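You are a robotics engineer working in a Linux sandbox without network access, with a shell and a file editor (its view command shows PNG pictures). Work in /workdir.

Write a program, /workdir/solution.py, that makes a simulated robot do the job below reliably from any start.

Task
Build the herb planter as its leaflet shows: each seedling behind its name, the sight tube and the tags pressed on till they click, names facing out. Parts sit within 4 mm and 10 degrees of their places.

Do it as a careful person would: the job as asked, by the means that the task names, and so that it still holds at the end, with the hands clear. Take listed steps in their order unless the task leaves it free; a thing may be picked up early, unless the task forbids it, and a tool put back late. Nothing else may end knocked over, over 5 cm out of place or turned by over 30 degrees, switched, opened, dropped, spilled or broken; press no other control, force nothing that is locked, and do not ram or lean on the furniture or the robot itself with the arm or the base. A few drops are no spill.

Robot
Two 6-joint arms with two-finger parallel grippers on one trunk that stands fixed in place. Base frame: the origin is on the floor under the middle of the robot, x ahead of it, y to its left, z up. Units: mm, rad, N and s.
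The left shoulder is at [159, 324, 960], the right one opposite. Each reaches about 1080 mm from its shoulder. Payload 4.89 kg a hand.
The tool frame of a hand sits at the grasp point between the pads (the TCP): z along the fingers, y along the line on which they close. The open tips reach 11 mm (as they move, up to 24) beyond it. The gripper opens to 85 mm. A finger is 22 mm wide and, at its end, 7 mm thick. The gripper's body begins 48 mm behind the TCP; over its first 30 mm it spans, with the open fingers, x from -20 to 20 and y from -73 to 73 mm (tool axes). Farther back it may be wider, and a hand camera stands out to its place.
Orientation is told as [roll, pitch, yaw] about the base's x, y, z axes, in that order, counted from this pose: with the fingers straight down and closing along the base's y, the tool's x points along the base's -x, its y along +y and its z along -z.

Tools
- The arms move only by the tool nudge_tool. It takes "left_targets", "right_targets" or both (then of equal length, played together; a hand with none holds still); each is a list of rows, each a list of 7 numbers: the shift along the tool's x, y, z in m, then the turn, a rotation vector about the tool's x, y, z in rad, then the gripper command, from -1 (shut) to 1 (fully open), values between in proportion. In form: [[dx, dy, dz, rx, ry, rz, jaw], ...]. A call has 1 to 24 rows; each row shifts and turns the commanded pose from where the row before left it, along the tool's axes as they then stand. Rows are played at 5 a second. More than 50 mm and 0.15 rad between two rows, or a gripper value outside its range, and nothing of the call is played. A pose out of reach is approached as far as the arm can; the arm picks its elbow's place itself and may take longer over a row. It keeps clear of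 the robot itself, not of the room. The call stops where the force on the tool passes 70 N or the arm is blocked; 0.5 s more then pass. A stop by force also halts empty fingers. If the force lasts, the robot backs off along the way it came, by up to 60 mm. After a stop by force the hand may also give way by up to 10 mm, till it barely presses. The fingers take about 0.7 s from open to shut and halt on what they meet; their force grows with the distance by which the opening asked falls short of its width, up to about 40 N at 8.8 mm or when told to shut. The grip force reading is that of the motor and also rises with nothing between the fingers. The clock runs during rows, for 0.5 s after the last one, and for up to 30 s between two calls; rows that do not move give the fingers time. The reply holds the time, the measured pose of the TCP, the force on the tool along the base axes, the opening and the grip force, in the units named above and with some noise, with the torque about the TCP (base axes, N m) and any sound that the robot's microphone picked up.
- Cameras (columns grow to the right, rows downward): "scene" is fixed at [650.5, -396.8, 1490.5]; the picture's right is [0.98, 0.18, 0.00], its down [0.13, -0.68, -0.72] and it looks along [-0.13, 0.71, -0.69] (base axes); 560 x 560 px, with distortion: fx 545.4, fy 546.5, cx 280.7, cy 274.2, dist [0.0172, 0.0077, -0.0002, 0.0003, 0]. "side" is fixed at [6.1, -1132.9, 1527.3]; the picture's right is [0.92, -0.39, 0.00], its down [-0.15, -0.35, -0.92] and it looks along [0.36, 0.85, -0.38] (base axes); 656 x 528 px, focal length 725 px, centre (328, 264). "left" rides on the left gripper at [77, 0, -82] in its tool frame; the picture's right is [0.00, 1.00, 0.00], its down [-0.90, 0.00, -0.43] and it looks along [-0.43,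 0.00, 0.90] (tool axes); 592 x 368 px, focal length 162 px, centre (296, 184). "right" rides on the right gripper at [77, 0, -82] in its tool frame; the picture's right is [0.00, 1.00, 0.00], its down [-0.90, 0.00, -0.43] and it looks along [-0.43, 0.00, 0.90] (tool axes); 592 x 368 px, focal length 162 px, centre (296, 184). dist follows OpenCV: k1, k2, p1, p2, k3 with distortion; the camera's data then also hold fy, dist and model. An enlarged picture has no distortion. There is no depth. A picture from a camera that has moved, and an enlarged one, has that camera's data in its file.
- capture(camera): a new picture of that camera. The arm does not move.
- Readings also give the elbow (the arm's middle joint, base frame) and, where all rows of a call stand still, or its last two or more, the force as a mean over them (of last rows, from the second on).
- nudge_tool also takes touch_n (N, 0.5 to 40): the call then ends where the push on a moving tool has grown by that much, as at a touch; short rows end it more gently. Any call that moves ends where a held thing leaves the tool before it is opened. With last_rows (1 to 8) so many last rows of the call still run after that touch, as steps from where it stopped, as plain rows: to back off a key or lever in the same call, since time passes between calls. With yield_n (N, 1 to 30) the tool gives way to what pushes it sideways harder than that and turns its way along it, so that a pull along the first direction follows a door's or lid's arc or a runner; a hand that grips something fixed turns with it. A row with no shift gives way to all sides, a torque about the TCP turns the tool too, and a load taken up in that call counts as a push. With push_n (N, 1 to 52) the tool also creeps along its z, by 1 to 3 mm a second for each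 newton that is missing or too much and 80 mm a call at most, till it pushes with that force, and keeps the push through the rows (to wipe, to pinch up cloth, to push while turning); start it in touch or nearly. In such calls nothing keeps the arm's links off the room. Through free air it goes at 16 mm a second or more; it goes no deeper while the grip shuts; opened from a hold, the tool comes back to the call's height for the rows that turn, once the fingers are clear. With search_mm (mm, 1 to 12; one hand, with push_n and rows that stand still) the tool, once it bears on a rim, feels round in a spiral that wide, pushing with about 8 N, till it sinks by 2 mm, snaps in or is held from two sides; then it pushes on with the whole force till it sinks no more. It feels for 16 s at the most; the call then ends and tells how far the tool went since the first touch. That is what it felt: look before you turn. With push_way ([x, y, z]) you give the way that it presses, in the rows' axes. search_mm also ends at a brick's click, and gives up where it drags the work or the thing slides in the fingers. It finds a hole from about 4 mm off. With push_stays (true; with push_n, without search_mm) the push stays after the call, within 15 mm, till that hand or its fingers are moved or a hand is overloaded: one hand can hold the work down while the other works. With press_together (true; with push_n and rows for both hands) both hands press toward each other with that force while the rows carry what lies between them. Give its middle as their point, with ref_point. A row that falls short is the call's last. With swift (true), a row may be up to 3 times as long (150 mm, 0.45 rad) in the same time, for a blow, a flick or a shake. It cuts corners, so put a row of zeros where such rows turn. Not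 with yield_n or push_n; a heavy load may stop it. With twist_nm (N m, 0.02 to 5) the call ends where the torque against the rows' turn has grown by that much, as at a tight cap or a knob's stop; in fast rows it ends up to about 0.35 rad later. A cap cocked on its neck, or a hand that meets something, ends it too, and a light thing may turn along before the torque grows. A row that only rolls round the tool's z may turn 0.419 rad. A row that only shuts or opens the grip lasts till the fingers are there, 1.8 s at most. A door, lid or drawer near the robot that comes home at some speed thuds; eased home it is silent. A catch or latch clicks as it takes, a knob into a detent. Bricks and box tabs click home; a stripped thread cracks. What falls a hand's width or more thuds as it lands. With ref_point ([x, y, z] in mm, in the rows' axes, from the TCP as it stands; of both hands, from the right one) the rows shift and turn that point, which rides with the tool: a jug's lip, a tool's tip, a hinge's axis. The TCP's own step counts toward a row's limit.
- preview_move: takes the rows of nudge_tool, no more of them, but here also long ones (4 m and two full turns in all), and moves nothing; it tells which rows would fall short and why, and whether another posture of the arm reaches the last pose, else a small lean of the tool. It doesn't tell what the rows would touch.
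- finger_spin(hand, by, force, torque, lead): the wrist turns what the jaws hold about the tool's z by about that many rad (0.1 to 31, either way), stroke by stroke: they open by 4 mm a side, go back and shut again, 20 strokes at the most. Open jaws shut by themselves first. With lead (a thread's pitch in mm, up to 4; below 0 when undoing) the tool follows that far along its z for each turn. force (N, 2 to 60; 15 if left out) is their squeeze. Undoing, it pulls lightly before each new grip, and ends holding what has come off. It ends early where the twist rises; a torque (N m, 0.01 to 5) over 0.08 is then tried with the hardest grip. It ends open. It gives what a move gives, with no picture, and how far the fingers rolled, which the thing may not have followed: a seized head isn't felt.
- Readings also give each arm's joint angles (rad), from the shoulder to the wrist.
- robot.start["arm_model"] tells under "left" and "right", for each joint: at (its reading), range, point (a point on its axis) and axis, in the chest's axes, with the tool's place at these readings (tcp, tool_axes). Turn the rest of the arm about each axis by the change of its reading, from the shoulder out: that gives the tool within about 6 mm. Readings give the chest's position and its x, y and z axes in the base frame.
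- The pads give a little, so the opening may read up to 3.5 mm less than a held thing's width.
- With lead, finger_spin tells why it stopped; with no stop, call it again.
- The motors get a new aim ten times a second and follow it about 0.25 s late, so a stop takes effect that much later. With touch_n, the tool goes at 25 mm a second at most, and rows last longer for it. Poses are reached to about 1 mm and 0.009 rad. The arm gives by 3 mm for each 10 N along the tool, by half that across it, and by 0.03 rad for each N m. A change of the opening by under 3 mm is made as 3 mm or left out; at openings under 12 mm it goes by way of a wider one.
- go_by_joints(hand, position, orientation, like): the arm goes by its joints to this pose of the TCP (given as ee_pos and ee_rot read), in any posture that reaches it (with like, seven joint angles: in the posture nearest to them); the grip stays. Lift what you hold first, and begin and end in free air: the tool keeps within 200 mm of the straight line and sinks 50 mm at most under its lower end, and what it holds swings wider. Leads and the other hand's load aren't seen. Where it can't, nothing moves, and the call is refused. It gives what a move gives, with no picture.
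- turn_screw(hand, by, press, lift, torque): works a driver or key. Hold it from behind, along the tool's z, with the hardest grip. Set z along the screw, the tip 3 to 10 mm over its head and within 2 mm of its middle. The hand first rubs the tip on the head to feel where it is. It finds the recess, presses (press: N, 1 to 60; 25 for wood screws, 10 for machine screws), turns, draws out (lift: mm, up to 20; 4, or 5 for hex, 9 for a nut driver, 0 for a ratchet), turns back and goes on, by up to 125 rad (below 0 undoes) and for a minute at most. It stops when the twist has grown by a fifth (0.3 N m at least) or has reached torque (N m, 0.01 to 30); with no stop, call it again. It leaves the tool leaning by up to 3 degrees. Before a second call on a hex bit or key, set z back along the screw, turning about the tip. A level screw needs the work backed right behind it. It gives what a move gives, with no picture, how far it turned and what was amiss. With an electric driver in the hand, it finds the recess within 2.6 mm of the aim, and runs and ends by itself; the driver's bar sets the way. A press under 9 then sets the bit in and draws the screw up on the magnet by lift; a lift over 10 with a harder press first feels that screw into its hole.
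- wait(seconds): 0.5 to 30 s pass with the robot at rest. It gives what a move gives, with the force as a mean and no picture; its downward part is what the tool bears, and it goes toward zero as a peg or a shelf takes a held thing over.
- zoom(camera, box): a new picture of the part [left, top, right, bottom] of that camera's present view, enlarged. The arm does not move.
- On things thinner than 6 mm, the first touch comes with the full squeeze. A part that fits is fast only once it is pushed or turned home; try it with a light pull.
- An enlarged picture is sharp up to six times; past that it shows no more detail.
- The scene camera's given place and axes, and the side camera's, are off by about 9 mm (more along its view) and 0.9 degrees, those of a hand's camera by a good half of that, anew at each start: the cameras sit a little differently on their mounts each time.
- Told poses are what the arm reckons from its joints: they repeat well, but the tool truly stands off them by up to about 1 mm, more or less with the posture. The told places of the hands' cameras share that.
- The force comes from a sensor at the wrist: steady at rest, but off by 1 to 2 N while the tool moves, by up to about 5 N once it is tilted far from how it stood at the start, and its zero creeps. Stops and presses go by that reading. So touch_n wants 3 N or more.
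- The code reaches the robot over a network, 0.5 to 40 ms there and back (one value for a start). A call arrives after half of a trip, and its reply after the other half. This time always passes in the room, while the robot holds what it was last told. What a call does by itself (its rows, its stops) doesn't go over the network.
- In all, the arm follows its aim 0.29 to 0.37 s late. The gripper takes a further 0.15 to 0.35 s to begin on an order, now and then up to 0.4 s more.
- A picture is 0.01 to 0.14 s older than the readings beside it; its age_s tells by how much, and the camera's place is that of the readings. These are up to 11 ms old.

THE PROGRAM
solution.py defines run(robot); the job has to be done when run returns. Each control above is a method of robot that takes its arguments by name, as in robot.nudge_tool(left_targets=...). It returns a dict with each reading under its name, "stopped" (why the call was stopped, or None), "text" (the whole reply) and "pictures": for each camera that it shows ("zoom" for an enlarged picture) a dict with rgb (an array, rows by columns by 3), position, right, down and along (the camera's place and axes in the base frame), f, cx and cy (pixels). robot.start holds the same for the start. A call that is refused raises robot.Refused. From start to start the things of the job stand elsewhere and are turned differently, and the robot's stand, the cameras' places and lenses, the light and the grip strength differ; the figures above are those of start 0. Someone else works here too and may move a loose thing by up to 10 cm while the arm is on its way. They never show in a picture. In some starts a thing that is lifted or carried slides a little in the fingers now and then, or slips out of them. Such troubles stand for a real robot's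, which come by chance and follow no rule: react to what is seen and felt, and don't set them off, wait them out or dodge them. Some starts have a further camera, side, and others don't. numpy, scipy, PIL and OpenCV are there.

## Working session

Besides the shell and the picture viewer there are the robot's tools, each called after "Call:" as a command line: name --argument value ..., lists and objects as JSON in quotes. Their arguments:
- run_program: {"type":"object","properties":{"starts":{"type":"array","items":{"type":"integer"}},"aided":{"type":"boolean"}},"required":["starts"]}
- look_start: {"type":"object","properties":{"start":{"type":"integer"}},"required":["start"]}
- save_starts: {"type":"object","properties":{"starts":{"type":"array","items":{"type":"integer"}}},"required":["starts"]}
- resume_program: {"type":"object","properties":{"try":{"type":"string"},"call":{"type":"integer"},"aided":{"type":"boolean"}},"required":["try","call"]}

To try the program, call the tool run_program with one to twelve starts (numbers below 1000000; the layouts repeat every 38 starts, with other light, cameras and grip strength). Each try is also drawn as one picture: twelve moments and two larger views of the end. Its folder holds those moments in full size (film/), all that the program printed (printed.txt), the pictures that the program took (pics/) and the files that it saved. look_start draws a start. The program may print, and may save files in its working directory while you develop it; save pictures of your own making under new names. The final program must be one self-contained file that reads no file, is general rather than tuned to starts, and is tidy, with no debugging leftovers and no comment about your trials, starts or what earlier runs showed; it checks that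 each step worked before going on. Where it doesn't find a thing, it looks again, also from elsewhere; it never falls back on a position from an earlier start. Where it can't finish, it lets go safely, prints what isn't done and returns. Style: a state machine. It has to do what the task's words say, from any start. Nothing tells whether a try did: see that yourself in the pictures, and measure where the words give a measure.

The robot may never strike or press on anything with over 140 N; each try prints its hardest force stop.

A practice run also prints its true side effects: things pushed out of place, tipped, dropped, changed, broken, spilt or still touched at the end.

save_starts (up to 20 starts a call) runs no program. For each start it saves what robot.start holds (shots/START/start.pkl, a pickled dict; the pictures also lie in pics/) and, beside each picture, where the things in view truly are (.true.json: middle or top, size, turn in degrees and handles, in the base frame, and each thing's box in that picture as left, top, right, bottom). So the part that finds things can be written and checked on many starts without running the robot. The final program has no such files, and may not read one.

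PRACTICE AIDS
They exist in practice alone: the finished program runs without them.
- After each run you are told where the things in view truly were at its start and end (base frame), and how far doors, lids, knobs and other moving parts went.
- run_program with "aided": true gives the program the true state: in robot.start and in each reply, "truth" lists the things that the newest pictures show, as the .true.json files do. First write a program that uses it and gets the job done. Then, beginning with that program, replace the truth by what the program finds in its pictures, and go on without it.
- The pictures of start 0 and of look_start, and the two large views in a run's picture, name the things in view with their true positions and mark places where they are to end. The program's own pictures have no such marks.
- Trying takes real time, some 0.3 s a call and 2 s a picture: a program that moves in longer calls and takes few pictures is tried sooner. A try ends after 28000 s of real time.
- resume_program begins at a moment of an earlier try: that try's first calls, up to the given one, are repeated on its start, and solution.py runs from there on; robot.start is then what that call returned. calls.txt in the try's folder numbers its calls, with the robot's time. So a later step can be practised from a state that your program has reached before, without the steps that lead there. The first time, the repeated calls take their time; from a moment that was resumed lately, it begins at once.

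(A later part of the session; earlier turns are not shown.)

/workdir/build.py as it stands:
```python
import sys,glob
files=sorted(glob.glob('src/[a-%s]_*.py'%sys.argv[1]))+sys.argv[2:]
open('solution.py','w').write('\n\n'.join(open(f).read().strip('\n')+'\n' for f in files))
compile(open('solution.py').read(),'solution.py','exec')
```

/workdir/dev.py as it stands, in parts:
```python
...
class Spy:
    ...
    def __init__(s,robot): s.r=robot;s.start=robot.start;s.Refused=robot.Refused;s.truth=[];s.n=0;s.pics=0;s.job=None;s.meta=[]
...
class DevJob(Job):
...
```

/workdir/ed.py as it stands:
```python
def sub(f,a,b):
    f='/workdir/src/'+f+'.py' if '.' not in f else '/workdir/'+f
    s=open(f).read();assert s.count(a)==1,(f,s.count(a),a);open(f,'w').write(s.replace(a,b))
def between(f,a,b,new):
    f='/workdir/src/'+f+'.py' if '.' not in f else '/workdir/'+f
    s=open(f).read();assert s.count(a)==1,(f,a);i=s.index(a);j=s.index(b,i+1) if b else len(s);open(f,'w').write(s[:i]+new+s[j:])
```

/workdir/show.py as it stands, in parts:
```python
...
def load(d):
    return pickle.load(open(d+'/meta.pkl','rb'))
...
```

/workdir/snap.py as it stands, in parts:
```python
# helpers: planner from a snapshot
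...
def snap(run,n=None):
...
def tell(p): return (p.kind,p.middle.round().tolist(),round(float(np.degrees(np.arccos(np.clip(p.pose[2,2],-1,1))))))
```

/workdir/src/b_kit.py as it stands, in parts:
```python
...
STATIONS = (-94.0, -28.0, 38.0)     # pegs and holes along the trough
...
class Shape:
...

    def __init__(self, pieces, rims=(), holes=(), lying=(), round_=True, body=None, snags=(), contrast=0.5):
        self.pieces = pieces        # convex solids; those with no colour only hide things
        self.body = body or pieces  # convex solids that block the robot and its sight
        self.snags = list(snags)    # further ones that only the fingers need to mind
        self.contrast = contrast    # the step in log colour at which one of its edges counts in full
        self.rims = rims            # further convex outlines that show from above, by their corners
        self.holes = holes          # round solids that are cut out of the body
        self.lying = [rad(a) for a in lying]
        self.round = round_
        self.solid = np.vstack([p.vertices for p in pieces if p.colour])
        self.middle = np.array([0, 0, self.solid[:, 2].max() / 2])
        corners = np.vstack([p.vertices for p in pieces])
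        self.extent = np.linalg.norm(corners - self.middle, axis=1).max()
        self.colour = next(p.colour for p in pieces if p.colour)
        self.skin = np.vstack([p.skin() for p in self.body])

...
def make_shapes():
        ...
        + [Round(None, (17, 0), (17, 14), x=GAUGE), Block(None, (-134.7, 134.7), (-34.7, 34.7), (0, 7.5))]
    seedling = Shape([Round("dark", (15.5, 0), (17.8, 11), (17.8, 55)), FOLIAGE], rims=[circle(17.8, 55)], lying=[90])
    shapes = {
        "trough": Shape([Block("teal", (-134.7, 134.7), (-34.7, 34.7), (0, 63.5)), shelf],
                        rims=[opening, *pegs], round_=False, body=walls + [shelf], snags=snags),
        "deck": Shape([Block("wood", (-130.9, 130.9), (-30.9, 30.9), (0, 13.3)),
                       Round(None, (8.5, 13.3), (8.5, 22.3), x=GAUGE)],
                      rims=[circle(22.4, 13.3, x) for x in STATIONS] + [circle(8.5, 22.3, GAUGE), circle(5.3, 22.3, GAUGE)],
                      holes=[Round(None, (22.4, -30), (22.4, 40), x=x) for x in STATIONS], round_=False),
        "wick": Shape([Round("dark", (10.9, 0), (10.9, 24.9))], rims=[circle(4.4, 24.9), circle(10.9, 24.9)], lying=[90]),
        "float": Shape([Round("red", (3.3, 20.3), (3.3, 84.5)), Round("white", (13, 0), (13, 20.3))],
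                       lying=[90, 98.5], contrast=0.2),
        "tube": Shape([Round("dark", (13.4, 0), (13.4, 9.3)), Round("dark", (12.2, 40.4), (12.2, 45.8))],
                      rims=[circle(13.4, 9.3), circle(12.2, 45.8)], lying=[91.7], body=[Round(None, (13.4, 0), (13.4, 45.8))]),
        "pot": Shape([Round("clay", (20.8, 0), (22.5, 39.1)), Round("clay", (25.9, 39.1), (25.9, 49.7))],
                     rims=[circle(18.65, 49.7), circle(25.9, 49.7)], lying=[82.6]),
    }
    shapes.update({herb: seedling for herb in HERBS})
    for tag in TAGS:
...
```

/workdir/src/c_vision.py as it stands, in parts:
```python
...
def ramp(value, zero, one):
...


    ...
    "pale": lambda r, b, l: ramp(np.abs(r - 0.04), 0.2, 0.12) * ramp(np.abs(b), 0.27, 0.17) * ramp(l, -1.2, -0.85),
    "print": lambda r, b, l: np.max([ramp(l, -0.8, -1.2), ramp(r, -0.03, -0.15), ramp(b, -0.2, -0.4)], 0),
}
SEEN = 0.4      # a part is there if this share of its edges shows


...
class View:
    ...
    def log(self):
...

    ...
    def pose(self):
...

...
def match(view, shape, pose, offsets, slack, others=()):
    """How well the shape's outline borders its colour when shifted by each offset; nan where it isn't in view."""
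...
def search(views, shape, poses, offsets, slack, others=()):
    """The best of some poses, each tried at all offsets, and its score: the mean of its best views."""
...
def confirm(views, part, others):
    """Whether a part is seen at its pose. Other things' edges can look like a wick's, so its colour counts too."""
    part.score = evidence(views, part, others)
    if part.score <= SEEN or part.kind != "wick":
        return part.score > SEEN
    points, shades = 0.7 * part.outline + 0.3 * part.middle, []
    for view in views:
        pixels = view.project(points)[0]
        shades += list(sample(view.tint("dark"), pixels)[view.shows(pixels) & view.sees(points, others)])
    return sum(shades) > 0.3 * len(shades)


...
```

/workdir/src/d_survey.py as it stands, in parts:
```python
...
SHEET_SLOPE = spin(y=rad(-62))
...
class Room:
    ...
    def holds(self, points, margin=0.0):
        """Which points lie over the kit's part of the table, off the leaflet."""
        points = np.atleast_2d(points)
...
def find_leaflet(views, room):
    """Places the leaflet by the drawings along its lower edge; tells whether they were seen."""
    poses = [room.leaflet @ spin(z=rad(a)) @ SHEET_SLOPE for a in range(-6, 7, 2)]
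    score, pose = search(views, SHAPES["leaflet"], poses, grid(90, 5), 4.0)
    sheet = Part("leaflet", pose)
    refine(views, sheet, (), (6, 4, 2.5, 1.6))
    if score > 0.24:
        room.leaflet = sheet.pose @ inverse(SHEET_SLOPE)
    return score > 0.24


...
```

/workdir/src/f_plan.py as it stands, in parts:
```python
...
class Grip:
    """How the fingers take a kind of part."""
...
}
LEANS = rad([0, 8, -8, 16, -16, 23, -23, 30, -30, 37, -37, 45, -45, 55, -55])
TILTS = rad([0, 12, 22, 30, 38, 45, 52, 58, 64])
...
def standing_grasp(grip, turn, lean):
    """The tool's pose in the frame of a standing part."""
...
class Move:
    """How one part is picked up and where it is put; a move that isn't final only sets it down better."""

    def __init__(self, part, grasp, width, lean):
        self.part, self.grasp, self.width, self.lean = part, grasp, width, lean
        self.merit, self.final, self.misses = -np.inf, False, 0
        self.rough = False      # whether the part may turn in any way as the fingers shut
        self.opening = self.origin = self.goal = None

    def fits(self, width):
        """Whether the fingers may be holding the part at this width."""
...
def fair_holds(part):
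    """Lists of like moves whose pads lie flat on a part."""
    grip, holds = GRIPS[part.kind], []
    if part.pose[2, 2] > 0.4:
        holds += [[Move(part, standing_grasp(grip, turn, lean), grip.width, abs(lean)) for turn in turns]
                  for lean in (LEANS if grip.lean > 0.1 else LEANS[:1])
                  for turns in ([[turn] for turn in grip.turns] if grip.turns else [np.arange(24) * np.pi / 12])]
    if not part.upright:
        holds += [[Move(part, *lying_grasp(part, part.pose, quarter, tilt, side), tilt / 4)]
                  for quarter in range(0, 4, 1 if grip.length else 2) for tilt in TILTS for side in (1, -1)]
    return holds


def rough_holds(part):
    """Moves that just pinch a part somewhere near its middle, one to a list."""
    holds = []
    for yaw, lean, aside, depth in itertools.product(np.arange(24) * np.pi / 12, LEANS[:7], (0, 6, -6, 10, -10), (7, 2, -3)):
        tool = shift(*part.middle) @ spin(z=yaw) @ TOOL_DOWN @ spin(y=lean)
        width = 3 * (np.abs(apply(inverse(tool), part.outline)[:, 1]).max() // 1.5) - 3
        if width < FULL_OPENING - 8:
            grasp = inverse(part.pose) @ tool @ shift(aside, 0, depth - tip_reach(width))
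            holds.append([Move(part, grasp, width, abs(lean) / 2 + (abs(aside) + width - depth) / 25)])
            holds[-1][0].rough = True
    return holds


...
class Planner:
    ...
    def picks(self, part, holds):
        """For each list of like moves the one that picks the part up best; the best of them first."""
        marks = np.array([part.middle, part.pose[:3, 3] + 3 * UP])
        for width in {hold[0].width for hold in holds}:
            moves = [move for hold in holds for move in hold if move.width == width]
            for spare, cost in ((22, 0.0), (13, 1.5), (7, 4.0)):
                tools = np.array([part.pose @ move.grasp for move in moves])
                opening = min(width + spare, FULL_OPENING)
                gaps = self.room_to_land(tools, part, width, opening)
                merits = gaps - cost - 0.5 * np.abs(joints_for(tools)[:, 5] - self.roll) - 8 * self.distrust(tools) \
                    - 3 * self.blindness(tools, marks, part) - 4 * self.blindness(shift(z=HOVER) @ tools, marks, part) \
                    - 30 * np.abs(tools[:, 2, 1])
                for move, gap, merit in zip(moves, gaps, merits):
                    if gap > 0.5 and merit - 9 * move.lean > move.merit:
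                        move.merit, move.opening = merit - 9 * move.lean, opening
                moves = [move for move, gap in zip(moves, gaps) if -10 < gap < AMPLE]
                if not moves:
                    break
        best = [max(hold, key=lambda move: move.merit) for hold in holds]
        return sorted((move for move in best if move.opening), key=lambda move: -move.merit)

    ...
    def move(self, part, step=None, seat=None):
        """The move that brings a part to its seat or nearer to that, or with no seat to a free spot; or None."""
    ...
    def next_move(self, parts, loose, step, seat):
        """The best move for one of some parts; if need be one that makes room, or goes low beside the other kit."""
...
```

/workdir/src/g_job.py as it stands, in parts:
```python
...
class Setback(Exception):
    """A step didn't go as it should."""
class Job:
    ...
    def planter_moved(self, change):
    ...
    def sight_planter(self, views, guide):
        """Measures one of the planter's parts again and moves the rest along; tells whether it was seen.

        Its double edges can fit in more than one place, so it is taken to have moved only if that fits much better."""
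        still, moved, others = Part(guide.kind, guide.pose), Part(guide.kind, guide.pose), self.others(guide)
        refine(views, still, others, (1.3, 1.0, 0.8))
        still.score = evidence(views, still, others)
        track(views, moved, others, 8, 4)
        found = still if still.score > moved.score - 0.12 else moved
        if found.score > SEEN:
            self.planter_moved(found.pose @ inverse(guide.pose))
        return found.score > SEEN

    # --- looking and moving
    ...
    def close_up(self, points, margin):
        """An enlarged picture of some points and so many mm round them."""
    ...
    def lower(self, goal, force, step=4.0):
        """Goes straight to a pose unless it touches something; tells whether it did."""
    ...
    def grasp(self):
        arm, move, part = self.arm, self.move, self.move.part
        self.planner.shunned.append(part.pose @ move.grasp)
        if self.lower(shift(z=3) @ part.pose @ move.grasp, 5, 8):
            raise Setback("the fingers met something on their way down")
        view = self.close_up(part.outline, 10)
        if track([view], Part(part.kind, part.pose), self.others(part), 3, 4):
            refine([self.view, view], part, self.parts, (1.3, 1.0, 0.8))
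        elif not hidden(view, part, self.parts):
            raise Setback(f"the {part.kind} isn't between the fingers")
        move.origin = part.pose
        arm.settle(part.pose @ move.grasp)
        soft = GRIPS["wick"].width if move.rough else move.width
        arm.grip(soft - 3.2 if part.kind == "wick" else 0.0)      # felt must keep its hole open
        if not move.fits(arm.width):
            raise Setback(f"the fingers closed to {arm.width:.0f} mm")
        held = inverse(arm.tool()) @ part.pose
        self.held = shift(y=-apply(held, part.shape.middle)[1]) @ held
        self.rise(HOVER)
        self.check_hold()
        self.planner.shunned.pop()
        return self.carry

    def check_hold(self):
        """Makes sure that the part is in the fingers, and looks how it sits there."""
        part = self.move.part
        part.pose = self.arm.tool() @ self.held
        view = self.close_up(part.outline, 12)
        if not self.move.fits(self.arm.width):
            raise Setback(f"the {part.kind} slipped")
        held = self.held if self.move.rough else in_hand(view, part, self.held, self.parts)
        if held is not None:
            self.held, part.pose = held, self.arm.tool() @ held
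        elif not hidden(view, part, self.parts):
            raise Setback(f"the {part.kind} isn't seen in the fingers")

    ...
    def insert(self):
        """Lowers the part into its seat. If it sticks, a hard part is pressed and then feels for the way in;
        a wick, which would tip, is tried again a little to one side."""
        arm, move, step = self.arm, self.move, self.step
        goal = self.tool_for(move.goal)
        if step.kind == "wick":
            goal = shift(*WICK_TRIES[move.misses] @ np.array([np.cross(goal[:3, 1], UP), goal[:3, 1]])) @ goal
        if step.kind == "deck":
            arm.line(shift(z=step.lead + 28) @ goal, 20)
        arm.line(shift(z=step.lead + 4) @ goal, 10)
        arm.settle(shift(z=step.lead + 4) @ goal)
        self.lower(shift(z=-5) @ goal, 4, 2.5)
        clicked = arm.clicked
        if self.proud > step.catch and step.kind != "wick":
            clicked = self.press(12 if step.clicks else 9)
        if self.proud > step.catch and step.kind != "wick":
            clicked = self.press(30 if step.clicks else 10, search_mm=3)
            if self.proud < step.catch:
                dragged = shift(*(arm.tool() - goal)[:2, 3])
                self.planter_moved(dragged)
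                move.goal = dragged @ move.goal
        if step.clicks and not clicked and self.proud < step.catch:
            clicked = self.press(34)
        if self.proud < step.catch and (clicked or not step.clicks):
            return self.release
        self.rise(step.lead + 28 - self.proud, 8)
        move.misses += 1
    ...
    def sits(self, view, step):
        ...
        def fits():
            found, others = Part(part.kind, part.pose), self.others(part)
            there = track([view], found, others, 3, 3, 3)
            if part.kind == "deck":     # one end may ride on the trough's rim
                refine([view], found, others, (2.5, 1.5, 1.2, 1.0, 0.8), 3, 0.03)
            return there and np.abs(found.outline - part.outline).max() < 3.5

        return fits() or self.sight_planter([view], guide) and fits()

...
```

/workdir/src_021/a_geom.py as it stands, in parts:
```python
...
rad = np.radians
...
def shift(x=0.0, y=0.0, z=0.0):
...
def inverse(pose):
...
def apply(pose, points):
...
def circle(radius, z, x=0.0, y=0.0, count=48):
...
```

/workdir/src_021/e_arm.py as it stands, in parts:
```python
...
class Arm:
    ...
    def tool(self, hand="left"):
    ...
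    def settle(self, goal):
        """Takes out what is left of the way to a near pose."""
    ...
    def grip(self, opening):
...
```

View /workdir/v/a.png

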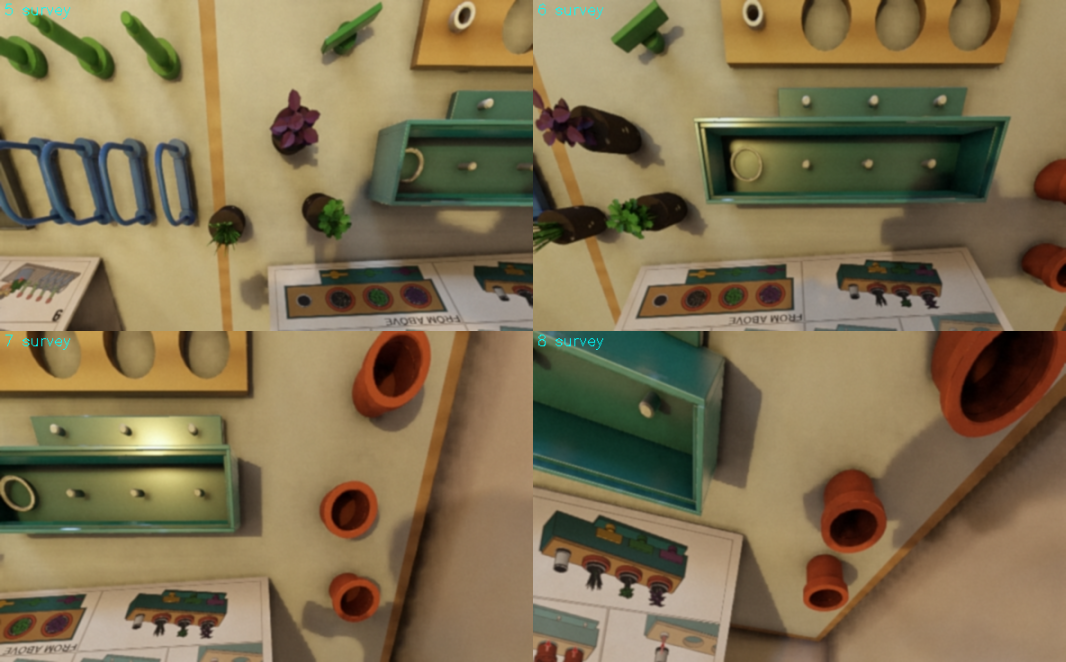

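```bash
cd /workdir && python3 - <<'EOF'
import sys;sys.path.insert(0,'/workdir')
from ed import *
sub('c_vision','''    "print": lambda r, b, l: np.max([ramp(l, -0.8, -1.2), ramp(r, -0.03, -0.15), ramp(b, -0.2, -0.4)], 0),
''','''    "print": lambda r, b, l: np.max([ramp(l - ndimage.grey_closing(l, 61), -0.25, -0.55), ramp(r, -0.03, -0.15),
                                     ramp(b, -0.2, -0.4)], 0),
''')
EOF
OMP_NUM_THREADS=1 python3 t_lf.py 022 021 020 | cut -c1-110
```

```text
022_start23 rec [21. 19.] | [22. 19.] 0.84 m0.78 e0.89 | [-87.  -2.] 0.34 m0.22 e0.39
022_start24 rec [3. 7.] | [4. 7.] 0.78 m0.75 e0.89 | [-70.  60.] 0.27 m0.20 e0.43
022_start25 rec [-4. 10.] | [-4. 10.] 0.86 m0.74 e0.88 | [-78.  23.] 0.27 m0.21 e0.34
022_start26 rec [  1. -39.] | [  2. -39.] 0.82 m0.76 e0.86 | [84. 91.] 0.24 m0.07 e0.26
022_start27 rec [-0.  5.] | [-0.  5.] 0.84 m0.78 e0.87 | [-79.  67.] 0.26 m0.17 e0.51
022_start28 rec [23. 25.] | [24. 25.] 0.84 m0.79 e0.91 | [-72.  13.] 0.26 m0.20 e0.43
022_start29 rec [12. -4.] | [13. -4.] 0.80 m0.76 e0.89 | [-91. -84.] 0.21 m0.14 e0.42
022_start31 rec [13. 43.] | [13. 43.] 0.80 m0.78 e0.89 | [-90.  86.] 0.29 m0.11 e0.29
022_start37 rec [3. 3.] | [3. 3.] 0.89 m0.82 e0.93 | [89. 91.] 0.33 m0.22 e0.35
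022_start38 rec [-4. 46.] | [-4. 46.] 0.92 m0.83 e0.92 | [ 84. -27.] 0.32 m0.25 e0.34
022_start42 rec [-90. -33.] | [ 10. -51.] 0.74 m0.68 e0.91 | [-83. -65.] 0.27 m0.21 e0.31
022_start43 rec [ -2. -21.] | [ -2. -20.] 0.66 m0.65 e0.89 | [ 89. -79.] 0.27 m0.18 e0.30
021_start10 rec [ 3. 33.] | [ 3. 33.] 0.89 m0.84 e0.93 | [-90. -23.] 0.31 m0.17 e0.56
021_start11 rec [11. 24.] | [11. 24.] 0.91 m0.84 e0.91 | [-65.  48.] 0.25 m0.21 e0.42
021_start16 rec [-7. 34.] | [-6. 34.] 0.75 m0.68 e0.91 | [ 80. -37.] 0.32 m0.19 e0.34
021_start17 rec [  9. -17.] | [  9. -17.] 0.86 m0.82 e0.92 | [85. 72.] 0.23 m0.12 e0.25
021_start18 rec [1. 6.] | [1. 6.] 0.88 m0.79 e0.88 | [86. 62.] 0.32 m0.16 e0.35
021_start20 rec [-15.  25.] | [-14.  25.] 0.68 m0.63 e0.89 | [ 74. -47.] 0.31 m0.18 e0.35
021_start21 rec [1. 6.] | [1. 6.] 0.88 m0.84 e0.91 | [92. 63.] 0.25 m0.18 e0.35
021_start22 rec [-1. -2.] | [-1. -1.] 0.84 m0.79 e0.88 | [ 88. -83.] 0.36 m0.23 e0.28
021_start4 rec [  1. -52.] | [  1. -51.] 0.80 m0.74 e0.91 | [-90. -64.] 0.25 m0.21 e0.44
021_start5 rec [ -3. -20.] | [ -3. -20.] 0.75 m0.76 e0.93 | [ 87. -75.] 0.37 m0.20 e0.34
021_start9 rec [  9. -31.] | [  9. -31.] 0.91 m0.81 e0.90 | [-85.  51.] 0.31 m0.22 e0.54
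020_start0 rec [-4. 44.] | [-4. 44.] 0.94 m0.81 e0.93 | [ 82. -25.] 0.42 m0.26 e0.30
020_start14 rec [  4. -12.] | [  4. -13.] 0.92 m0.81 e0.93 | [-87. -84.] 0.23 m0.22 e0.41
020_start2 rec [ 0. -3.] | [ 1. -3.] 0.67 m0.62 e0.82 | [ 92. -84.] 0.39 m0.27 e0.37
020_start3 rec [  0. -25.] | [  0. -25.] 0.83 m0.72 e0.91 | [ 90. -76.] 0.32 m0.20 e0.30
020_start30 rec [1. 7.] | [1. 8.] 0.90 m0.81 e0.91 | [-82. -77.] 0.26 m0.19 e0.37
020_start32 rec [18.  3.] | [18.  4.] 0.83 m0.82 e0.91 | [-72.  56.] 0.31 m0.23 e0.33
020_start33 rec [ 5. 11.] | [ 5. 11.] 0.88 m0.82 e0.92 | [-92.  50.] 0.28 m0.12 e0.29
020_start34 rec [-10. -14.] | [-10. -14.] 0.91 m0.81 e0.91 | [ 77. -33.] 0.34 m0.22 e0.34
020_start36 rec [3. 1.] | [3. 1.] 0.83 m0.82 e0.90 | [-74.  41.] 0.27 m0.21 e0.38
020_start6 rec [ 3. 42.] | [ 3. 42.] 0.78 m0.80 e0.88 | [-60. -51.] 0.27 m0.18 e0.43
020_start7 rec [1. 6.] | [2. 6.] 0.88 m0.79 e0.93 | [ 86. -36.] 0.23 m0.18 e0.26
020_start8 rec [4. 6.] | [4. 6.] 0.88 m0.83 e0.92 | [-91.  41.] 0.30 m0.22 e0.38
```

```bash
cd /workdir && python3 - <<'EOF'
import sys;sys.path.insert(0,'/workdir')
from ed import *
sub('d_survey','''    if score > 0.24:
        room.leaflet = sheet.pose @ inverse(SHEET_SLOPE)
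    return score > 0.24''','''    if score > 0.45:
        room.leaflet = sheet.pose @ inverse(SHEET_SLOPE)
    return score > 0.45''')
EOF
sed -n 6,62p runs/022_start23/log.txt | grep -av "track trough" | cut -c1-150
```

```text
  fallen? p18..21 yellow tag [501. 369.] 0.61 at [501. 370. 757.] tilt 0 err [-0.7  0.6  0.2] a179.6 cpu 3
  plan #132 wick [492. 434.] final tilt 0>0 open 44 merit 7.9 cpu 1.8
     p22 track wick 0.98 moved [-0.2  0.   0. ] err [-0.9 -0.3 -0.6]
     p23 track wick 0.95 moved [ 0. -0.  0.] err [-0.9 -0.3 -0.6]
     p24 in_hand 0.94 d [-0.   0.4 -0.4] [-0.  -0.1  0. ] y0.4 w19.6 err [-0.9  0.1 -1.2]
     p25 in_hand 0.86 d [ 0.  -0.1  0. ] [-0.  -0.1 -0. ] y0.3 w19.6 err [-0.1  0.2 -1. ]
     #163 {'touch_n': 4} TOUCH [] off [-0.2  0.4 13.2] F [0.1, -0.6, 0.1] w 19.6
** miss wick
     p27 in_hand 0.85 d [-0.  -0.1  0.1] [ 0.  -0.1 -0. ] y0.2 w19.6 err [-0.8 -0.2 -1.2]
     #177 {'touch_n': 4} TOUCH [] off [ 0.8  0.6 14.7] F [0.1, -0.5, -0.1] w 19.6
** miss wick
     p29 in_hand 0.86 d [ 0.3  0.1 -0.2] [0. 2. 0.] y0.3 w19.6 err [-0.1  0.1 -1.1]
     #191 {'touch_n': 4} TOUCH [] off [-0.2 -0.4  3.2] F [-0.6, -1.1, -0.3] w 19.6
     p31 track wick 0.91 moved [ 0.2  1.2 -0.6] err [-0.8  0.1 -0.5]
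** 278 s the wick is in place
  plan #195 wick [532. 528.] final tilt 0>0 open 44 merit 8.0 cpu 1.0
     p32 track wick 0.96 moved [0.2 0.  0. ] err [-0.9 -0.  -0.6]
     p33 track wick 0.95 moved [0.2 0.  0. ] err [-0.7 -0.  -0.6]
     p34 in_hand 0.91 d [-0.   0.2 -0.8] [ 0.  -0.2  0. ] y0.2 w19.6 err [-0.5 -0.1  0.1]
     p35 in_hand 0.95 d [-0. -0.  0.] [ 0. -0. -0.] y0.2 w19.6 err [-1.1  0.1 -0.6]
     #226 {'touch_n': 4} TOUCH [] off [-0.2 -0.  15.2] F [-0.1, -0.1, -0.3] w 19.6
** miss wick
     p37 in_hand 0.93 d [-0.   0.1  0.1] [-0.  -0.3  0. ] y0.3 w19.6 err [-0.2  0.4 -0.8]
     #240 {'touch_n': 4} TOUCH [] off [ 0.8  0.  15.5] F [0.1, 0.2, -0.2] w 19.6
** miss wick
     p39 in_hand 0.93 d [ 0.  -0.  -0.2] [ 0.   0.1 -0. ] y0.2 w19.6 err [-0.3  0.3 -0.1]
     #254 {'touch_n': 4} TOUCH [] off [-0.5 -0.2 15.5] F [-0.1, -0.4, 1.1] w 19.6
** miss wick
     p41 in_hand 0.94 d [-0.  -0.  -0.1] [ 0.  -0.3 -0. ] y0.2 w19.6 err [-0.8 -0.3 -1. ]
     #268 {'touch_n': 4} TOUCH [] off [-0.2  1.9 17.6] F [-0.5, -0.2, 1.2] w 19.6
** miss wick
     p43 in_hand 0.95 d [-0. -0. -0.] [ 0.  -0.1 -0. ] y0.2 w19.6 err [-0.5  0.4 -0.9]
     #282 {'touch_n': 4} TOUCH [] off [ 0.2 -0.7 15.5] F [-0.1, -0.1, 0.0] w 19.6
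** 379 s setback in insert: the wick doesn't go home
     #290 {'touch_n': 3} TOUCH [] off [-214.7  153.5   -7.5] F [0.2, -0.9, -0.3] w 19.6
  sweep [] []
  plan #341 wick [531. 528.] final tilt 0>0 open 44 merit 8.0 cpu 1.0
     p53 track wick 0.95 moved [0.2 0.2 0. ] err [-0.4 -0.3 -0.6]
     p54 track wick 0.93 moved [-0.2 -0.2  0. ] err [-0.5 -0.5 -0.6]
     p55 in_hand 0.96 d [-0.   0.2 -0.8] [-0.  -0.2 -0. ] y0.2 w19.2 err [-0.7  0.2  0.1]
     p56 in_hand 0.93 d [0. 0. 0.] [ 0. -0. -0.] y0.2 w19.2 err [-0.5  0.3 -0.5]
     #372 {'touch_n': 4} TOUCH [] off [ 0.5 -0.4 -0.5] F [0.0, -0.2, 1.1] w 19.2
     p58 track wick 0.93 moved [-0.3 -0.1 -0.4] err [-1.3  0.1 -0.2]
** 508 s the wick is in place
  plan #376 wick [862. 624.] stage tilt 23>23 open 44 merit 0.9 cpu 0.4
     p59 track wick 0.98 moved [ 0.6 -0.6 -0. ] err [-0.1 -0.4 -0.6]
     p60 track wick 1.00 moved [-0.2  0.4  0. ] err [-0.3  0.  -0.6]
     #390 {} the held thing left the tool []  F [0.9, 0.6, 0.5] w 19.6
```

```bash
cd /workdir && sed -n 5,75p runs/022_start37/log.txt | grep -av "track trough" | cut -c1-150
```

```text
  examine p21 yellow tag True 0.77 [428. 341. 757.] err [0.1 0.2 0.2] a180.0
  plan #132 wick [366. 232.] final tilt 0>0 open 44 merit 8.0 cpu 1.6
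     p22 track wick 0.95 moved [-0.3 -0.   0. ] err [-0.4  0.2 -0.5]
     p23 track wick 0.91 moved [-0.2 -0.4  0. ] err [-0.6 -0.2 -0.5]
     #146 {} the held thing left the tool []  F [-0.7, 0.4, 0.0] w 21.9
** 216 s setback in grasp: the fingers closed to 16 mm
  sweep [] []
  plan #197 wick [412. 447.] final tilt 0>0 open 44 merit 8.0 cpu 1.8
     p32 track wick 0.96 moved [-0.3  0.1 -0. ] err [-0.4  0.5 -0.5]
     p33 track wick 0.92 moved [0.3 0.3 0. ] err [-0.1  0.8 -0.5]
     p34 in_hand 0.93 d [-0.  -0.  -0.7] [-0.  -0.1  0. ] y-0.0 w18.3 err [ 0.4  0.1 -0.5]
     p35 in_hand 0.94 d [ 0.  0. -0.] [ 0.  0. -0.] y0.0 w18.3 err [ 0.1  0.3 -0.7]
     #228 {'touch_n': 4} TOUCH [] off [ 0.4 -0.1 -0.8] F [-0.1, 0.2, -1.0] w 18.3
     p37 track wick 0.93 moved [-0.   0.1 -0.8] err [-0.1  0.1 -0.5]
** 330 s the wick is in place
  plan #232 wick [366. 232.] final tilt 0>0 open 44 merit 8.0 cpu 1.0
     p38 track wick 0.97 moved [-0.1 -0.2 -0. ] err [ 0.   0.1 -0.5]
     p39 track wick 0.99 moved [0.1 0.3 0. ] err [ 0.1  0.4 -0.5]
     p40 in_hand 0.99 d [-0.   0.1 -1.1] [ 0.  -0.1  0. ] y0.1 w18.9 err [ 0.1  0.1 -0.5]
     p41 in_hand 0.93 d [ 0.   0.  -0.8] [-0.  0. -0.] y0.2 w18.3 err [-1.5  0.4  0.8]
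     #263 {'touch_n': 4} TOUCH [] off [ 0.2 -0.1 16.6] F [0.2, -0.1, -1.1] w 18.3
** miss wick
     p43 in_hand 0.95 d [ 0.4  0.  -0.2] [0.  3.9 0. ] y0.2 w18.3 err [-1.3 -0.2  1.4]
     #277 {'touch_n': 4} TOUCH [] off [ 0.5  0.1 17.7] F [0.2, -0.6, -0.4] w 18.3
** miss wick
     p45 in_hand 0.98 d [ 0.7 -0.  -0.2] [ 0.   6.9 -0. ] y0.2 w18.3 err [-1.8  0.   1.4]
     #291 {'touch_n': 4} TOUCH [] off [-0.6  0.3 16.9] F [0.6, -0.1, 0.0] w 18.3
** miss wick
     p47 in_hand 0.89 d [ 0.1 -0.   0.2] [ 0.   0.1 -0. ] y0.2 w18.3 err [-1.3  0.5  0.8]
     #305 {'touch_n': 4} TOUCH [] off [-0.5  0.3 11.7] F [1.1, -1.0, 0.4] w 18.3
** miss wick
     p49 in_hand 0.95 d [ 0.4 -0.  -0.2] [ 0.   4.1 -0. ] y0.2 w18.3 err [-2.7  0.3  1.5]
     #319 {'touch_n': 4} TOUCH [] off [ 0.2 -1.9 18.5] F [0.1, -0.6, 1.3] w 18.3
** 430 s setback in insert: the wick doesn't go home
     #327 {'touch_n': 3} TOUCH [] off [-272.6  -85.9   -6.4] F [-0.1, -0.5, 0.1] w 18.3
  sweep [] []
  plan #379 wick [367. 232.] final tilt 8>8 open 44 merit 6.7 cpu 1.1
     p59 track wick 0.93 moved [-0.1  0.  -0. ] err [-0.7  0.5 -0.5]
     p60 track wick 0.95 moved [-0.1 -0.   0. ] err [-0.9  0.5 -0.5]
     p61 in_hand 0.92 d [ 0.   0.2 -0.8] [ 0.  -0.2  0. ] y0.2 w19.5 err [0.2 0.3 0.2]
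     p62 in_hand 0.93 d [-0.  0.  0.] [ 0.  -0.1  0. ] y0.2 w19.5 err [-0.6  1.  -0.6]
     #410 {'touch_n': 4} TOUCH [] off [-0.2  0.3 16.4] F [-0.1, -0.1, -1.1] w 19.5
** miss wick
     p64 in_hand 0.92 d [-0.  0.  0.] [ 0.  -0.1  0. ] y0.2 w19.5 err [-0.1  0.6 -0.8]
     #424 {'touch_n': 4} TOUCH [] off [0.7 0.  0.1] F [-0.1, -0.2, -0.5] w 19.5
     p66 track wick 0.90 moved [-0.3  0.3 -0.2] err [0.1 0.4 0. ]
** 574 s the wick is in place
  plan #428 wick [460. 501.] final tilt 0>0 open 44 merit 8.0 cpu 0.5
     p67 track wick 0.94 moved [-0.1  0.   0. ] err [-0.7  0.2 -0.5]
     p68 track wick 0.91 moved [0.2 0.1 0. ] err [-0.5  0.3 -0.5]
     p69 in_hand 0.91 d [-0.   0.3 -0.7] [ 0.  -0.2  0. ] y0.3 w19.5 err [-0.7  0.3 -0.2]
     p70 in_hand 0.92 d [-0.  -0.1 -0. ] [ 0.  -0.1  0. ] y0.3 w19.5 err [-0.5  0.1 -0.8]
     #459 {'touch_n': 4} TOUCH [] off [-0.4  0.  -0.4] F [-0.3, -0.6, -0.6] w 19.2
     p72 track wick 0.90 moved [-1.4  0.2  0.3] err [-1.   0.1  0.6]
** 619 s the wick is in place
  plan #463 float [709. 370.] final tilt 0>0 open 29 merit 8.0 cpu 0.8
     p73 track float 0.85 moved [0.1 0.6 0. ] err [-0.1  0.6 -0.5]
     p74 track float 0.95 moved [0.3 0.  0. ] err [ 0.2  0.7 -0.5]
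     p75 in_hand 0.98 d [ 0.   0.1 -1.6] [-0.  0. -0.] y0.1 w6.9 err [-0.5 -0.4  0. ]
     p76 in_hand 0.98 d [ 0.  0. -0.] [-0.  0.  0.] y0.2 w6.9 err [-0.5 -0.1  0.4]
     #493 {'touch_n': 4} TOUCH [] off [-0.2 -0.5  0.6] F [0.0, 0.1, 0.0] w 6.9
```

```bash
cd /workdir && python3 - <<'EOF'
import glob,re,numpy as np,collections
rows=[]
for d in sorted(glob.glob('runs/0[12][0-9]_start*')):
    if d<'runs/018': continue
    kind=None;n=0;L=open(d+'/log.txt').read().split('\n')
    for i,l in enumerate(L):
        g=re.match(r'  plan #\d+ (\w+).*tilt (\d+)>(\d+)',l)
        if g: kind=g[1];n=0;tilt=int(g[3]);fin='final' in l
        g=re.search(r"'touch_n': 4\}.*off \[(.*?)\] F \[(.*?)\] w ([\d.]+)",l)
        if g and kind=='wick' and fin:
            off=list(map(float,g[1].split()));rows.append((d[5:],n,float(g[3]),off[2],tilt));n+=1
A=np.array([r[1:] for r in rows])
f=A[A[:,0]==0]
print(len(f),'first tries; miss',(f[:,2]>10).mean().round(2))
for lo,hi in((17,18.6),(18.6,19),(19,19.4),(19.4,19.8),(19.8,23)):
    s=f[(f[:,1]>=lo)&(f[:,1]<hi)];print(lo,hi,len(s),(s[:,2]>10).sum(),np.sort(s[:,2])[-9:])
for k in range(1,5):
    s=A[A[:,0]==k];print(k,len(s),s[:,2])
print(collections.Counter(r[0] for r in rows if r[3]>10))
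EOF
```

```text
139 first tries; miss 0.1
17 18.6 7 2 [-0.8 -0.6  0.4  0.8  1.4 14.7 16.6]
18.6 19 19 1 [-0.   0.1  0.2  0.3  0.3  1.3  1.8  3.3 12.2]
19 19.4 53 3 [ 0.3  0.4  0.5  0.6  8.9  9.9 14.9 15.1 17.1]
19.4 19.8 56 8 [ 6.6 13.2 15.2 15.6 15.8 15.9 16.  16.4 16.8]
19.8 23 4 0 [-0.8 -0.4 -0.4 -0.1]
1 21 [-3.7 -0.3 -0.4 -0.1 -0.2 -1.8 -0.8 -1.8  0.4 15.2 17.9 14.7 15.5 -2.
 -1.4 -0.4 -1.5 -1.1 17.7  0.1  0.4]
2 6 [-0.1 16.5 16.3  3.2 15.5 16.9]
3 4 [15.5 17.5 17.6 11.7]
4 4 [18.5  8.1 15.5 18.5]
Counter({'022_start23': 7, '022_start37': 6, '020_start8': 5, '021_start20': 4, '018_start35': 1, '019_start33': 1, '019_start36': 1, '019_start7': 1, '019_start8': 1, '020_start33': 1, '022_start24': 1, '022_start29': 1})
```

```bash
cd /workdir && python3 - <<'EOF'
import glob,re,numpy as np,collections
S=collections.defaultdict(list);T=collections.defaultdict(list)
for d in sorted(glob.glob('runs/02[0-9]_start*')):
    L=open(d+'/log.txt').read().split('\n')
    for i,l in enumerate(L):
        g=re.match(r'\*\* \d+ s the (\w+) is in place',l)
        if g and not any('sweep' in x for x in L[i-9:i]):
            h=re.search(r'(track \w+|plug) ([\d.]+)',L[i-1])
            if h and g[1] in('wick','float','deck','pot','basil','coriander','chive'): S[g[1]].append(float(h[2]))
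        if l.startswith('  plan') and i+2<len(L):
            for k in(1,2):
                h=re.search(r'track (\w+)(?: tag)? ([\d.]+) moved \[.*?\] err \[(.*?)\]',L[i+k])
                if h: T[h[1],k,np.linalg.norm(list(map(float,h[3].split())))<4].append(float(h[2]))
for k,v in S.items(): print(k,len(v),np.sort(v)[:10])
for k in sorted(T):
    v=np.sort(T[k]);print(k,len(v),v[:7] if k[2] else v[::-1][:7])
EOF
```

```text
wick 89 [0.85 0.86 0.88 0.88 0.88 0.89 0.89 0.89 0.9  0.9 ]
float 28 [0.69 0.7  0.7  0.71 0.74 0.75 0.76 0.77 0.79 0.8 ]
deck 26 [0.8  0.9  0.9  0.9  0.91 0.91 0.91 0.91 0.92 0.92]
pot 73 [0.49 0.72 0.76 0.78 0.8  0.81 0.83 0.86 0.86 0.86]
basil 23 [1. 1. 1. 1. 1. 1. 1. 1. 1. 1.]
coriander 23 [0.85 0.89 0.93 0.94 0.95 0.96 0.96 0.97 0.97 0.98]
chive 24 [0.79 0.93 0.98 0.98 0.98 0.99 0.99 1.   1.   1.  ]
('basil', 1, np.True_) 26 [0.76 0.76 0.78 0.78 0.78 0.79 0.79]
('basil', 2, np.True_) 26 [0.77 0.77 0.78 0.78 0.79 0.8  0.81]
('chive', 1, np.True_) 27 [0.76 0.76 0.77 0.78 0.79 0.79 0.79]
('chive', 2, np.True_) 27 [0.77 0.79 0.8  0.81 0.81 0.81 0.83]
('coriander', 1, np.True_) 24 [0.86 0.87 0.87 0.92 0.93 0.93 0.94]
('coriander', 2, np.True_) 24 [0.79 0.8  0.83 0.84 0.86 0.86 0.88]
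('deck', 1, np.False_) 1 [0.39]
('deck', 1, np.True_) 30 [0.69 0.69 0.71 0.71 0.71 0.71 0.72]
('deck', 2, np.False_) 1 [0.55]
('deck', 2, np.True_) 29 [0.78 0.78 0.8  0.8  0.81 0.82 0.82]
('float', 1, np.True_) 30 [0.74 0.75 0.77 0.78 0.79 0.8  0.82]
('float', 2, np.True_) 30 [0.79 0.8  0.8  0.81 0.81 0.81 0.81]
('green', 1, np.True_) 33 [0.72 0.74 0.75 0.79 0.81 0.81 0.83]
('green', 2, np.True_) 33 [0.66 0.74 0.77 0.8  0.83 0.84 0.85]
('pot', 1, np.False_) 1 [0.08]
('pot', 1, np.True_) 80 [0.87 0.88 0.88 0.89 0.89 0.89 0.89]
('pot', 2, np.True_) 80 [0.88 0.88 0.88 0.89 0.89 0.89 0.89]
('purple', 1, np.True_) 41 [0.69 0.71 0.72 0.76 0.83 0.85 0.85]
('purple', 2, np.False_) 2 [0.99 0.82]
('purple', 2, np.True_) 38 [0.86 0.87 0.88 0.88 0.9  0.91 0.94]
('tube', 1, np.False_) 1 [0.31]
('tube', 1, np.True_) 50 [0.78 0.79 0.79 0.8  0.8  0.81 0.82]
('tube', 2, np.True_) 50 [0.7  0.73 0.74 0.74 0.76 0.78 0.79]
('wick', 1, np.True_) 119 [0.88 0.91 0.91 0.91 0.92 0.92 0.92]
('wick', 2, np.False_) 3 [0.15 0.12 0.06]
('wick', 2, np.True_) 116 [0.87 0.88 0.89 0.89 0.89 0.9  0.9 ]
('yellow', 1, np.True_) 54 [0.72 0.74 0.74 0.81 0.84 0.86 0.87]
('yellow', 2, np.False_) 1 [0.87]
('yellow', 2, np.True_) 53 [0.7  0.74 0.76 0.76 0.77 0.79 0.79]
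```

```bash
cd /workdir && cat > /tmp/e10.py <<'EOF'
import sys;sys.path.insert(0,'/workdir')
from ed import *
sub('b_kit','snags=(), contrast=0.5):','snags=(), contrast=0.5, seen=0.4):')
sub('b_kit','''        self.rims = rims  ''','''        self.seen = seen            # it is there if this share of its edges shows
        self.rims = rims  ''')
sub('b_kit','''x=x) for x in STATIONS], round_=False),''','''x=x) for x in STATIONS], round_=False, seen=0.6),''')
sub('b_kit','''rims=[circle(4.4, 24.9), circle(10.9, 24.9)], lying=[90]),''','''rims=[circle(4.4, 24.9), circle(10.9, 24.9)],
                      lying=[90], seen=0.72),''')
sub('c_vision','''SEEN = 0.4      # a part is there if this share of its edges shows
''','')
sub('c_vision','''    if part.score <= SEEN or part.kind != "wick":
        return part.score > SEEN
''','''    if part.score <= part.shape.seen or part.kind != "wick":
        return part.score > part.shape.seen
''')
sub('g_job','''        if found.score > SEEN:
            self.planter_moved(found.pose @ inverse(guide.pose))
        return found.score > SEEN
''','''        if found.score > 0.4:
            self.planter_moved(found.pose @ inverse(guide.pose))
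        return found.score > 0.4
''')
# bridge grip, costs
sub('f_plan','''LEANS = rad(''','''BRIDGE = Grip(27, 4, turns=(np.pi / 2, -np.pi / 2))      # the deck between two holes, where its sides are out of reach
LEANS = rad(''')
sub('f_plan','''    def __init__(self, part, grasp, width, lean):
        self.part, self.grasp, self.width, self.lean = part, grasp, width, lean
        self.merit, self.final, self.misses = -np.inf, False, 0
        self.rough = False      # whether the part may turn in any way as the fingers shut
''','''    def __init__(self, part, grasp, width, lean, cost=0.0, rough=False):
        self.part, self.grasp, self.width, self.lean = part, grasp, width, lean
        self.cost = cost + 9 * lean
        self.rough = rough      # whether the part may turn in any way as the fingers shut
        self.merit, self.final, self.misses = -np.inf, False, 0
''')
sub('f_plan','''    if not part.upright:
        holds +=''','''    if part.kind == "deck":
        middle = shift(x=np.mean(STATIONS[1:]))
        holds += [[Move(part, middle @ standing_grasp(BRIDGE, turn, 0), BRIDGE.width, 0.0, 9)] for turn in BRIDGE.turns]
    elif not part.upright:
        holds +=''')
sub('f_plan','''            holds.append([Move(part, grasp, width, abs(lean) / 2 + (abs(aside) + width - depth) / 25)])
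            holds[-1][0].rough = True
''','''            holds.append([Move(part, grasp, width, abs(lean) / 2, (abs(aside) + width - depth) / 3, rough=True)])
''')
sub('f_plan','''                    if gap > 0.5 and merit - 9 * move.lean > move.merit:
                        move.merit, move.opening = merit - 9 * move.lean, opening''','''                    if gap > 0.5 and merit - move.cost > move.merit:
                        move.merit, move.opening = merit - move.cost, opening''')
sub('g_job','''        self.held = shift(y=-apply(held, part.shape.middle)[1]) @ held
''','''        self.held = shift(y=apply(inverse(move.grasp) - held, part.shape.middle)[1]) @ held     # the pads centre it
''')
sub('g_job','''    def check_hold(self):
        """Makes sure that the part is in the fingers, and looks how it sits there."""
        part = self.move.part
        part.pose = self.arm.tool() @ self.held
        view = self.close_up(part.outline, 12)
        if not self.move.fits(self.arm.width):
            raise Setback(f"the {part.kind} slipped")
''','''    def feel_hold(self):
        self.move.part.pose = self.arm.tool() @ self.held
        if not self.move.fits(self.arm.width):
            raise Setback(f"the {self.move.part.kind} slipped")

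    def check_hold(self):
        """Makes sure that the part is in the fingers, and looks how it sits there."""
        part = self.move.part
        view = self.close_up(apply(self.arm.tool() @ self.held, part.shape.solid), 12)
        self.feel_hold()
''')
sub('g_job','''        arm.settle(shift(z=step.lead + 4) @ goal)
        self.lower(shift(z=-5) @ goal, 4, 2.5)
        clicked = arm.clicked
''','''        arm.settle(shift(z=step.lead + 4) @ goal)
        self.feel_hold()
        self.lower(shift(z=-5) @ goal, 4, 2.5)
        clicked = arm.clicked
        self.feel_hold()
        if step.kind == "wick" and step.catch < self.proud < step.lead - 0.6:   # the peg's tip is in, but the felt binds
            arm.grip(move.width)
            self.lower(goal, 4, 2.5)
''')
EOF
python3 /tmp/e10.py; cat > stop.py <<'EOF'
_ch=DevJob.choose
def _stop(s):
    global N0
    if 'N0' not in globals(): N0=len(s.seated)
    return None if len(s.seated)>=N0+STOP else _ch(s)
_stop.__name__='choose';DevJob.choose=_stop
STOP=2
EOF
python3 build.py g truth.py dev.py stop.py; echo "022_start23 195" > resume.txt; python3 - <<'EOF'
exec(open('/workdir/snap.py').read())
pl,step,loose,w=snap('022_27');print([tell(p) for p in w],apply(inverse(pl.parts[0].pose),w[0].middle))
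m=pl.next_move(w,loose,step,pl.parts[0].pose@step.seat);print(m and (m.width,m.final,m.merit,m.opening))
print(sorted(pickle.load(open('runs/022_start27/snap.pkl','rb'))))
EOF
```

```text
[('deck', [556.0, 441.0, 756.0], 2)] [ -0.64480786 -70.71960949  16.34064579]
(27, True, np.float64(-7.772705729534107), 34)
[107, 143, 179, 214, 248, 358, 407, 456, 505, 554, 603, 652]
```

Call:
resume_program --try "022_start23" --call 195 --aided true

```text
start 23: the program ran to its end; ended at 411 s after 100 calls; force stops 0; side effects: none; picture: runs/023_start23/film.png
truly, at the start (base frame, mm): planter trough middle [731.0, 345.0, 772.0], turned -90.0 degrees; planter deck middle [598.0, 298.0, 751.0], turned -84.0 degrees; felt wick middle [863.0, 624.0, 753.0], turned -145.0 degrees; herb pot middle [584.0, 661.0, 765.0], turned 126.0 degrees; basil seedling middle [701.0, 128.0, 791.0], turned -113.0 degrees; felt wick middle [493.0, 434.0, 753.0], turned -67.0 degrees; herb pot middle [792.0, 580.0, 765.0], turned -4.0 degrees; coriander seedling middle [779.0, 172.0, 791.0], turned -76.0 degrees; felt wick middle [533.0, 528.0, 753.0], turned -3.0 degrees; herb pot middle [698.0, 587.0, 765.0], turned -146.0 degrees; chive seedling middle [696.0, 49.0, 791.0], turned -82.0 degrees; water float middle [781.0, 512.0, 783.0], turned -156.0 degrees; purple name tag middle [512.0, 201.0, 757.0], turned -91.0 degrees; green name tag middle [592.0, 121.0, 748.0], turned 110.0 degrees; yellow name tag middle [502.0, 369.0, 757.0], turned -101.0 degrees; sight tube middle [583.0, 541.0, 753.0], turned 97.0 degrees
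truly, at the end (base frame, mm): planter trough middle [730.0, 346.0, 772.0], turned -90.0 degrees; planter deck middle [598.0, 298.0, 751.0], turned -84.0 degrees; felt wick middle [747.0, 308.0, 760.0], turned 114.0 degrees; herb pot middle [584.0, 661.0, 765.0], turned 126.0 degrees; basil seedling middle [701.0, 128.0, 791.0], turned -113.0 degrees; felt wick middle [747.0, 440.0, 760.0], turned -144.0 degrees; herb pot middle [792.0, 580.0, 765.0], turned -4.0 degrees; coriander seedling middle [779.0, 172.0, 791.0], turned -76.0 degrees; felt wick middle [747.0, 374.0, 760.0], turned -49.0 degrees; herb pot middle [698.0, 587.0, 765.0], turned -146.0 degrees; chive seedling middle [696.0, 49.0, 791.0], turned -82.0 degrees; water float middle [781.0, 512.0, 783.0], turned -156.0 degrees; purple name tag middle [512.0, 201.0, 757.0], turned -91.0 degrees; green name tag middle [592.0, 121.0, 748.0], turned 110.0 degrees; yellow name tag middle [502.0, 369.0, 757.0], turned -101.0 degrees; sight tube middle [583.0, 541.0, 753.0], turned 97.0 degrees
done 3 real 162 cpu 7
```

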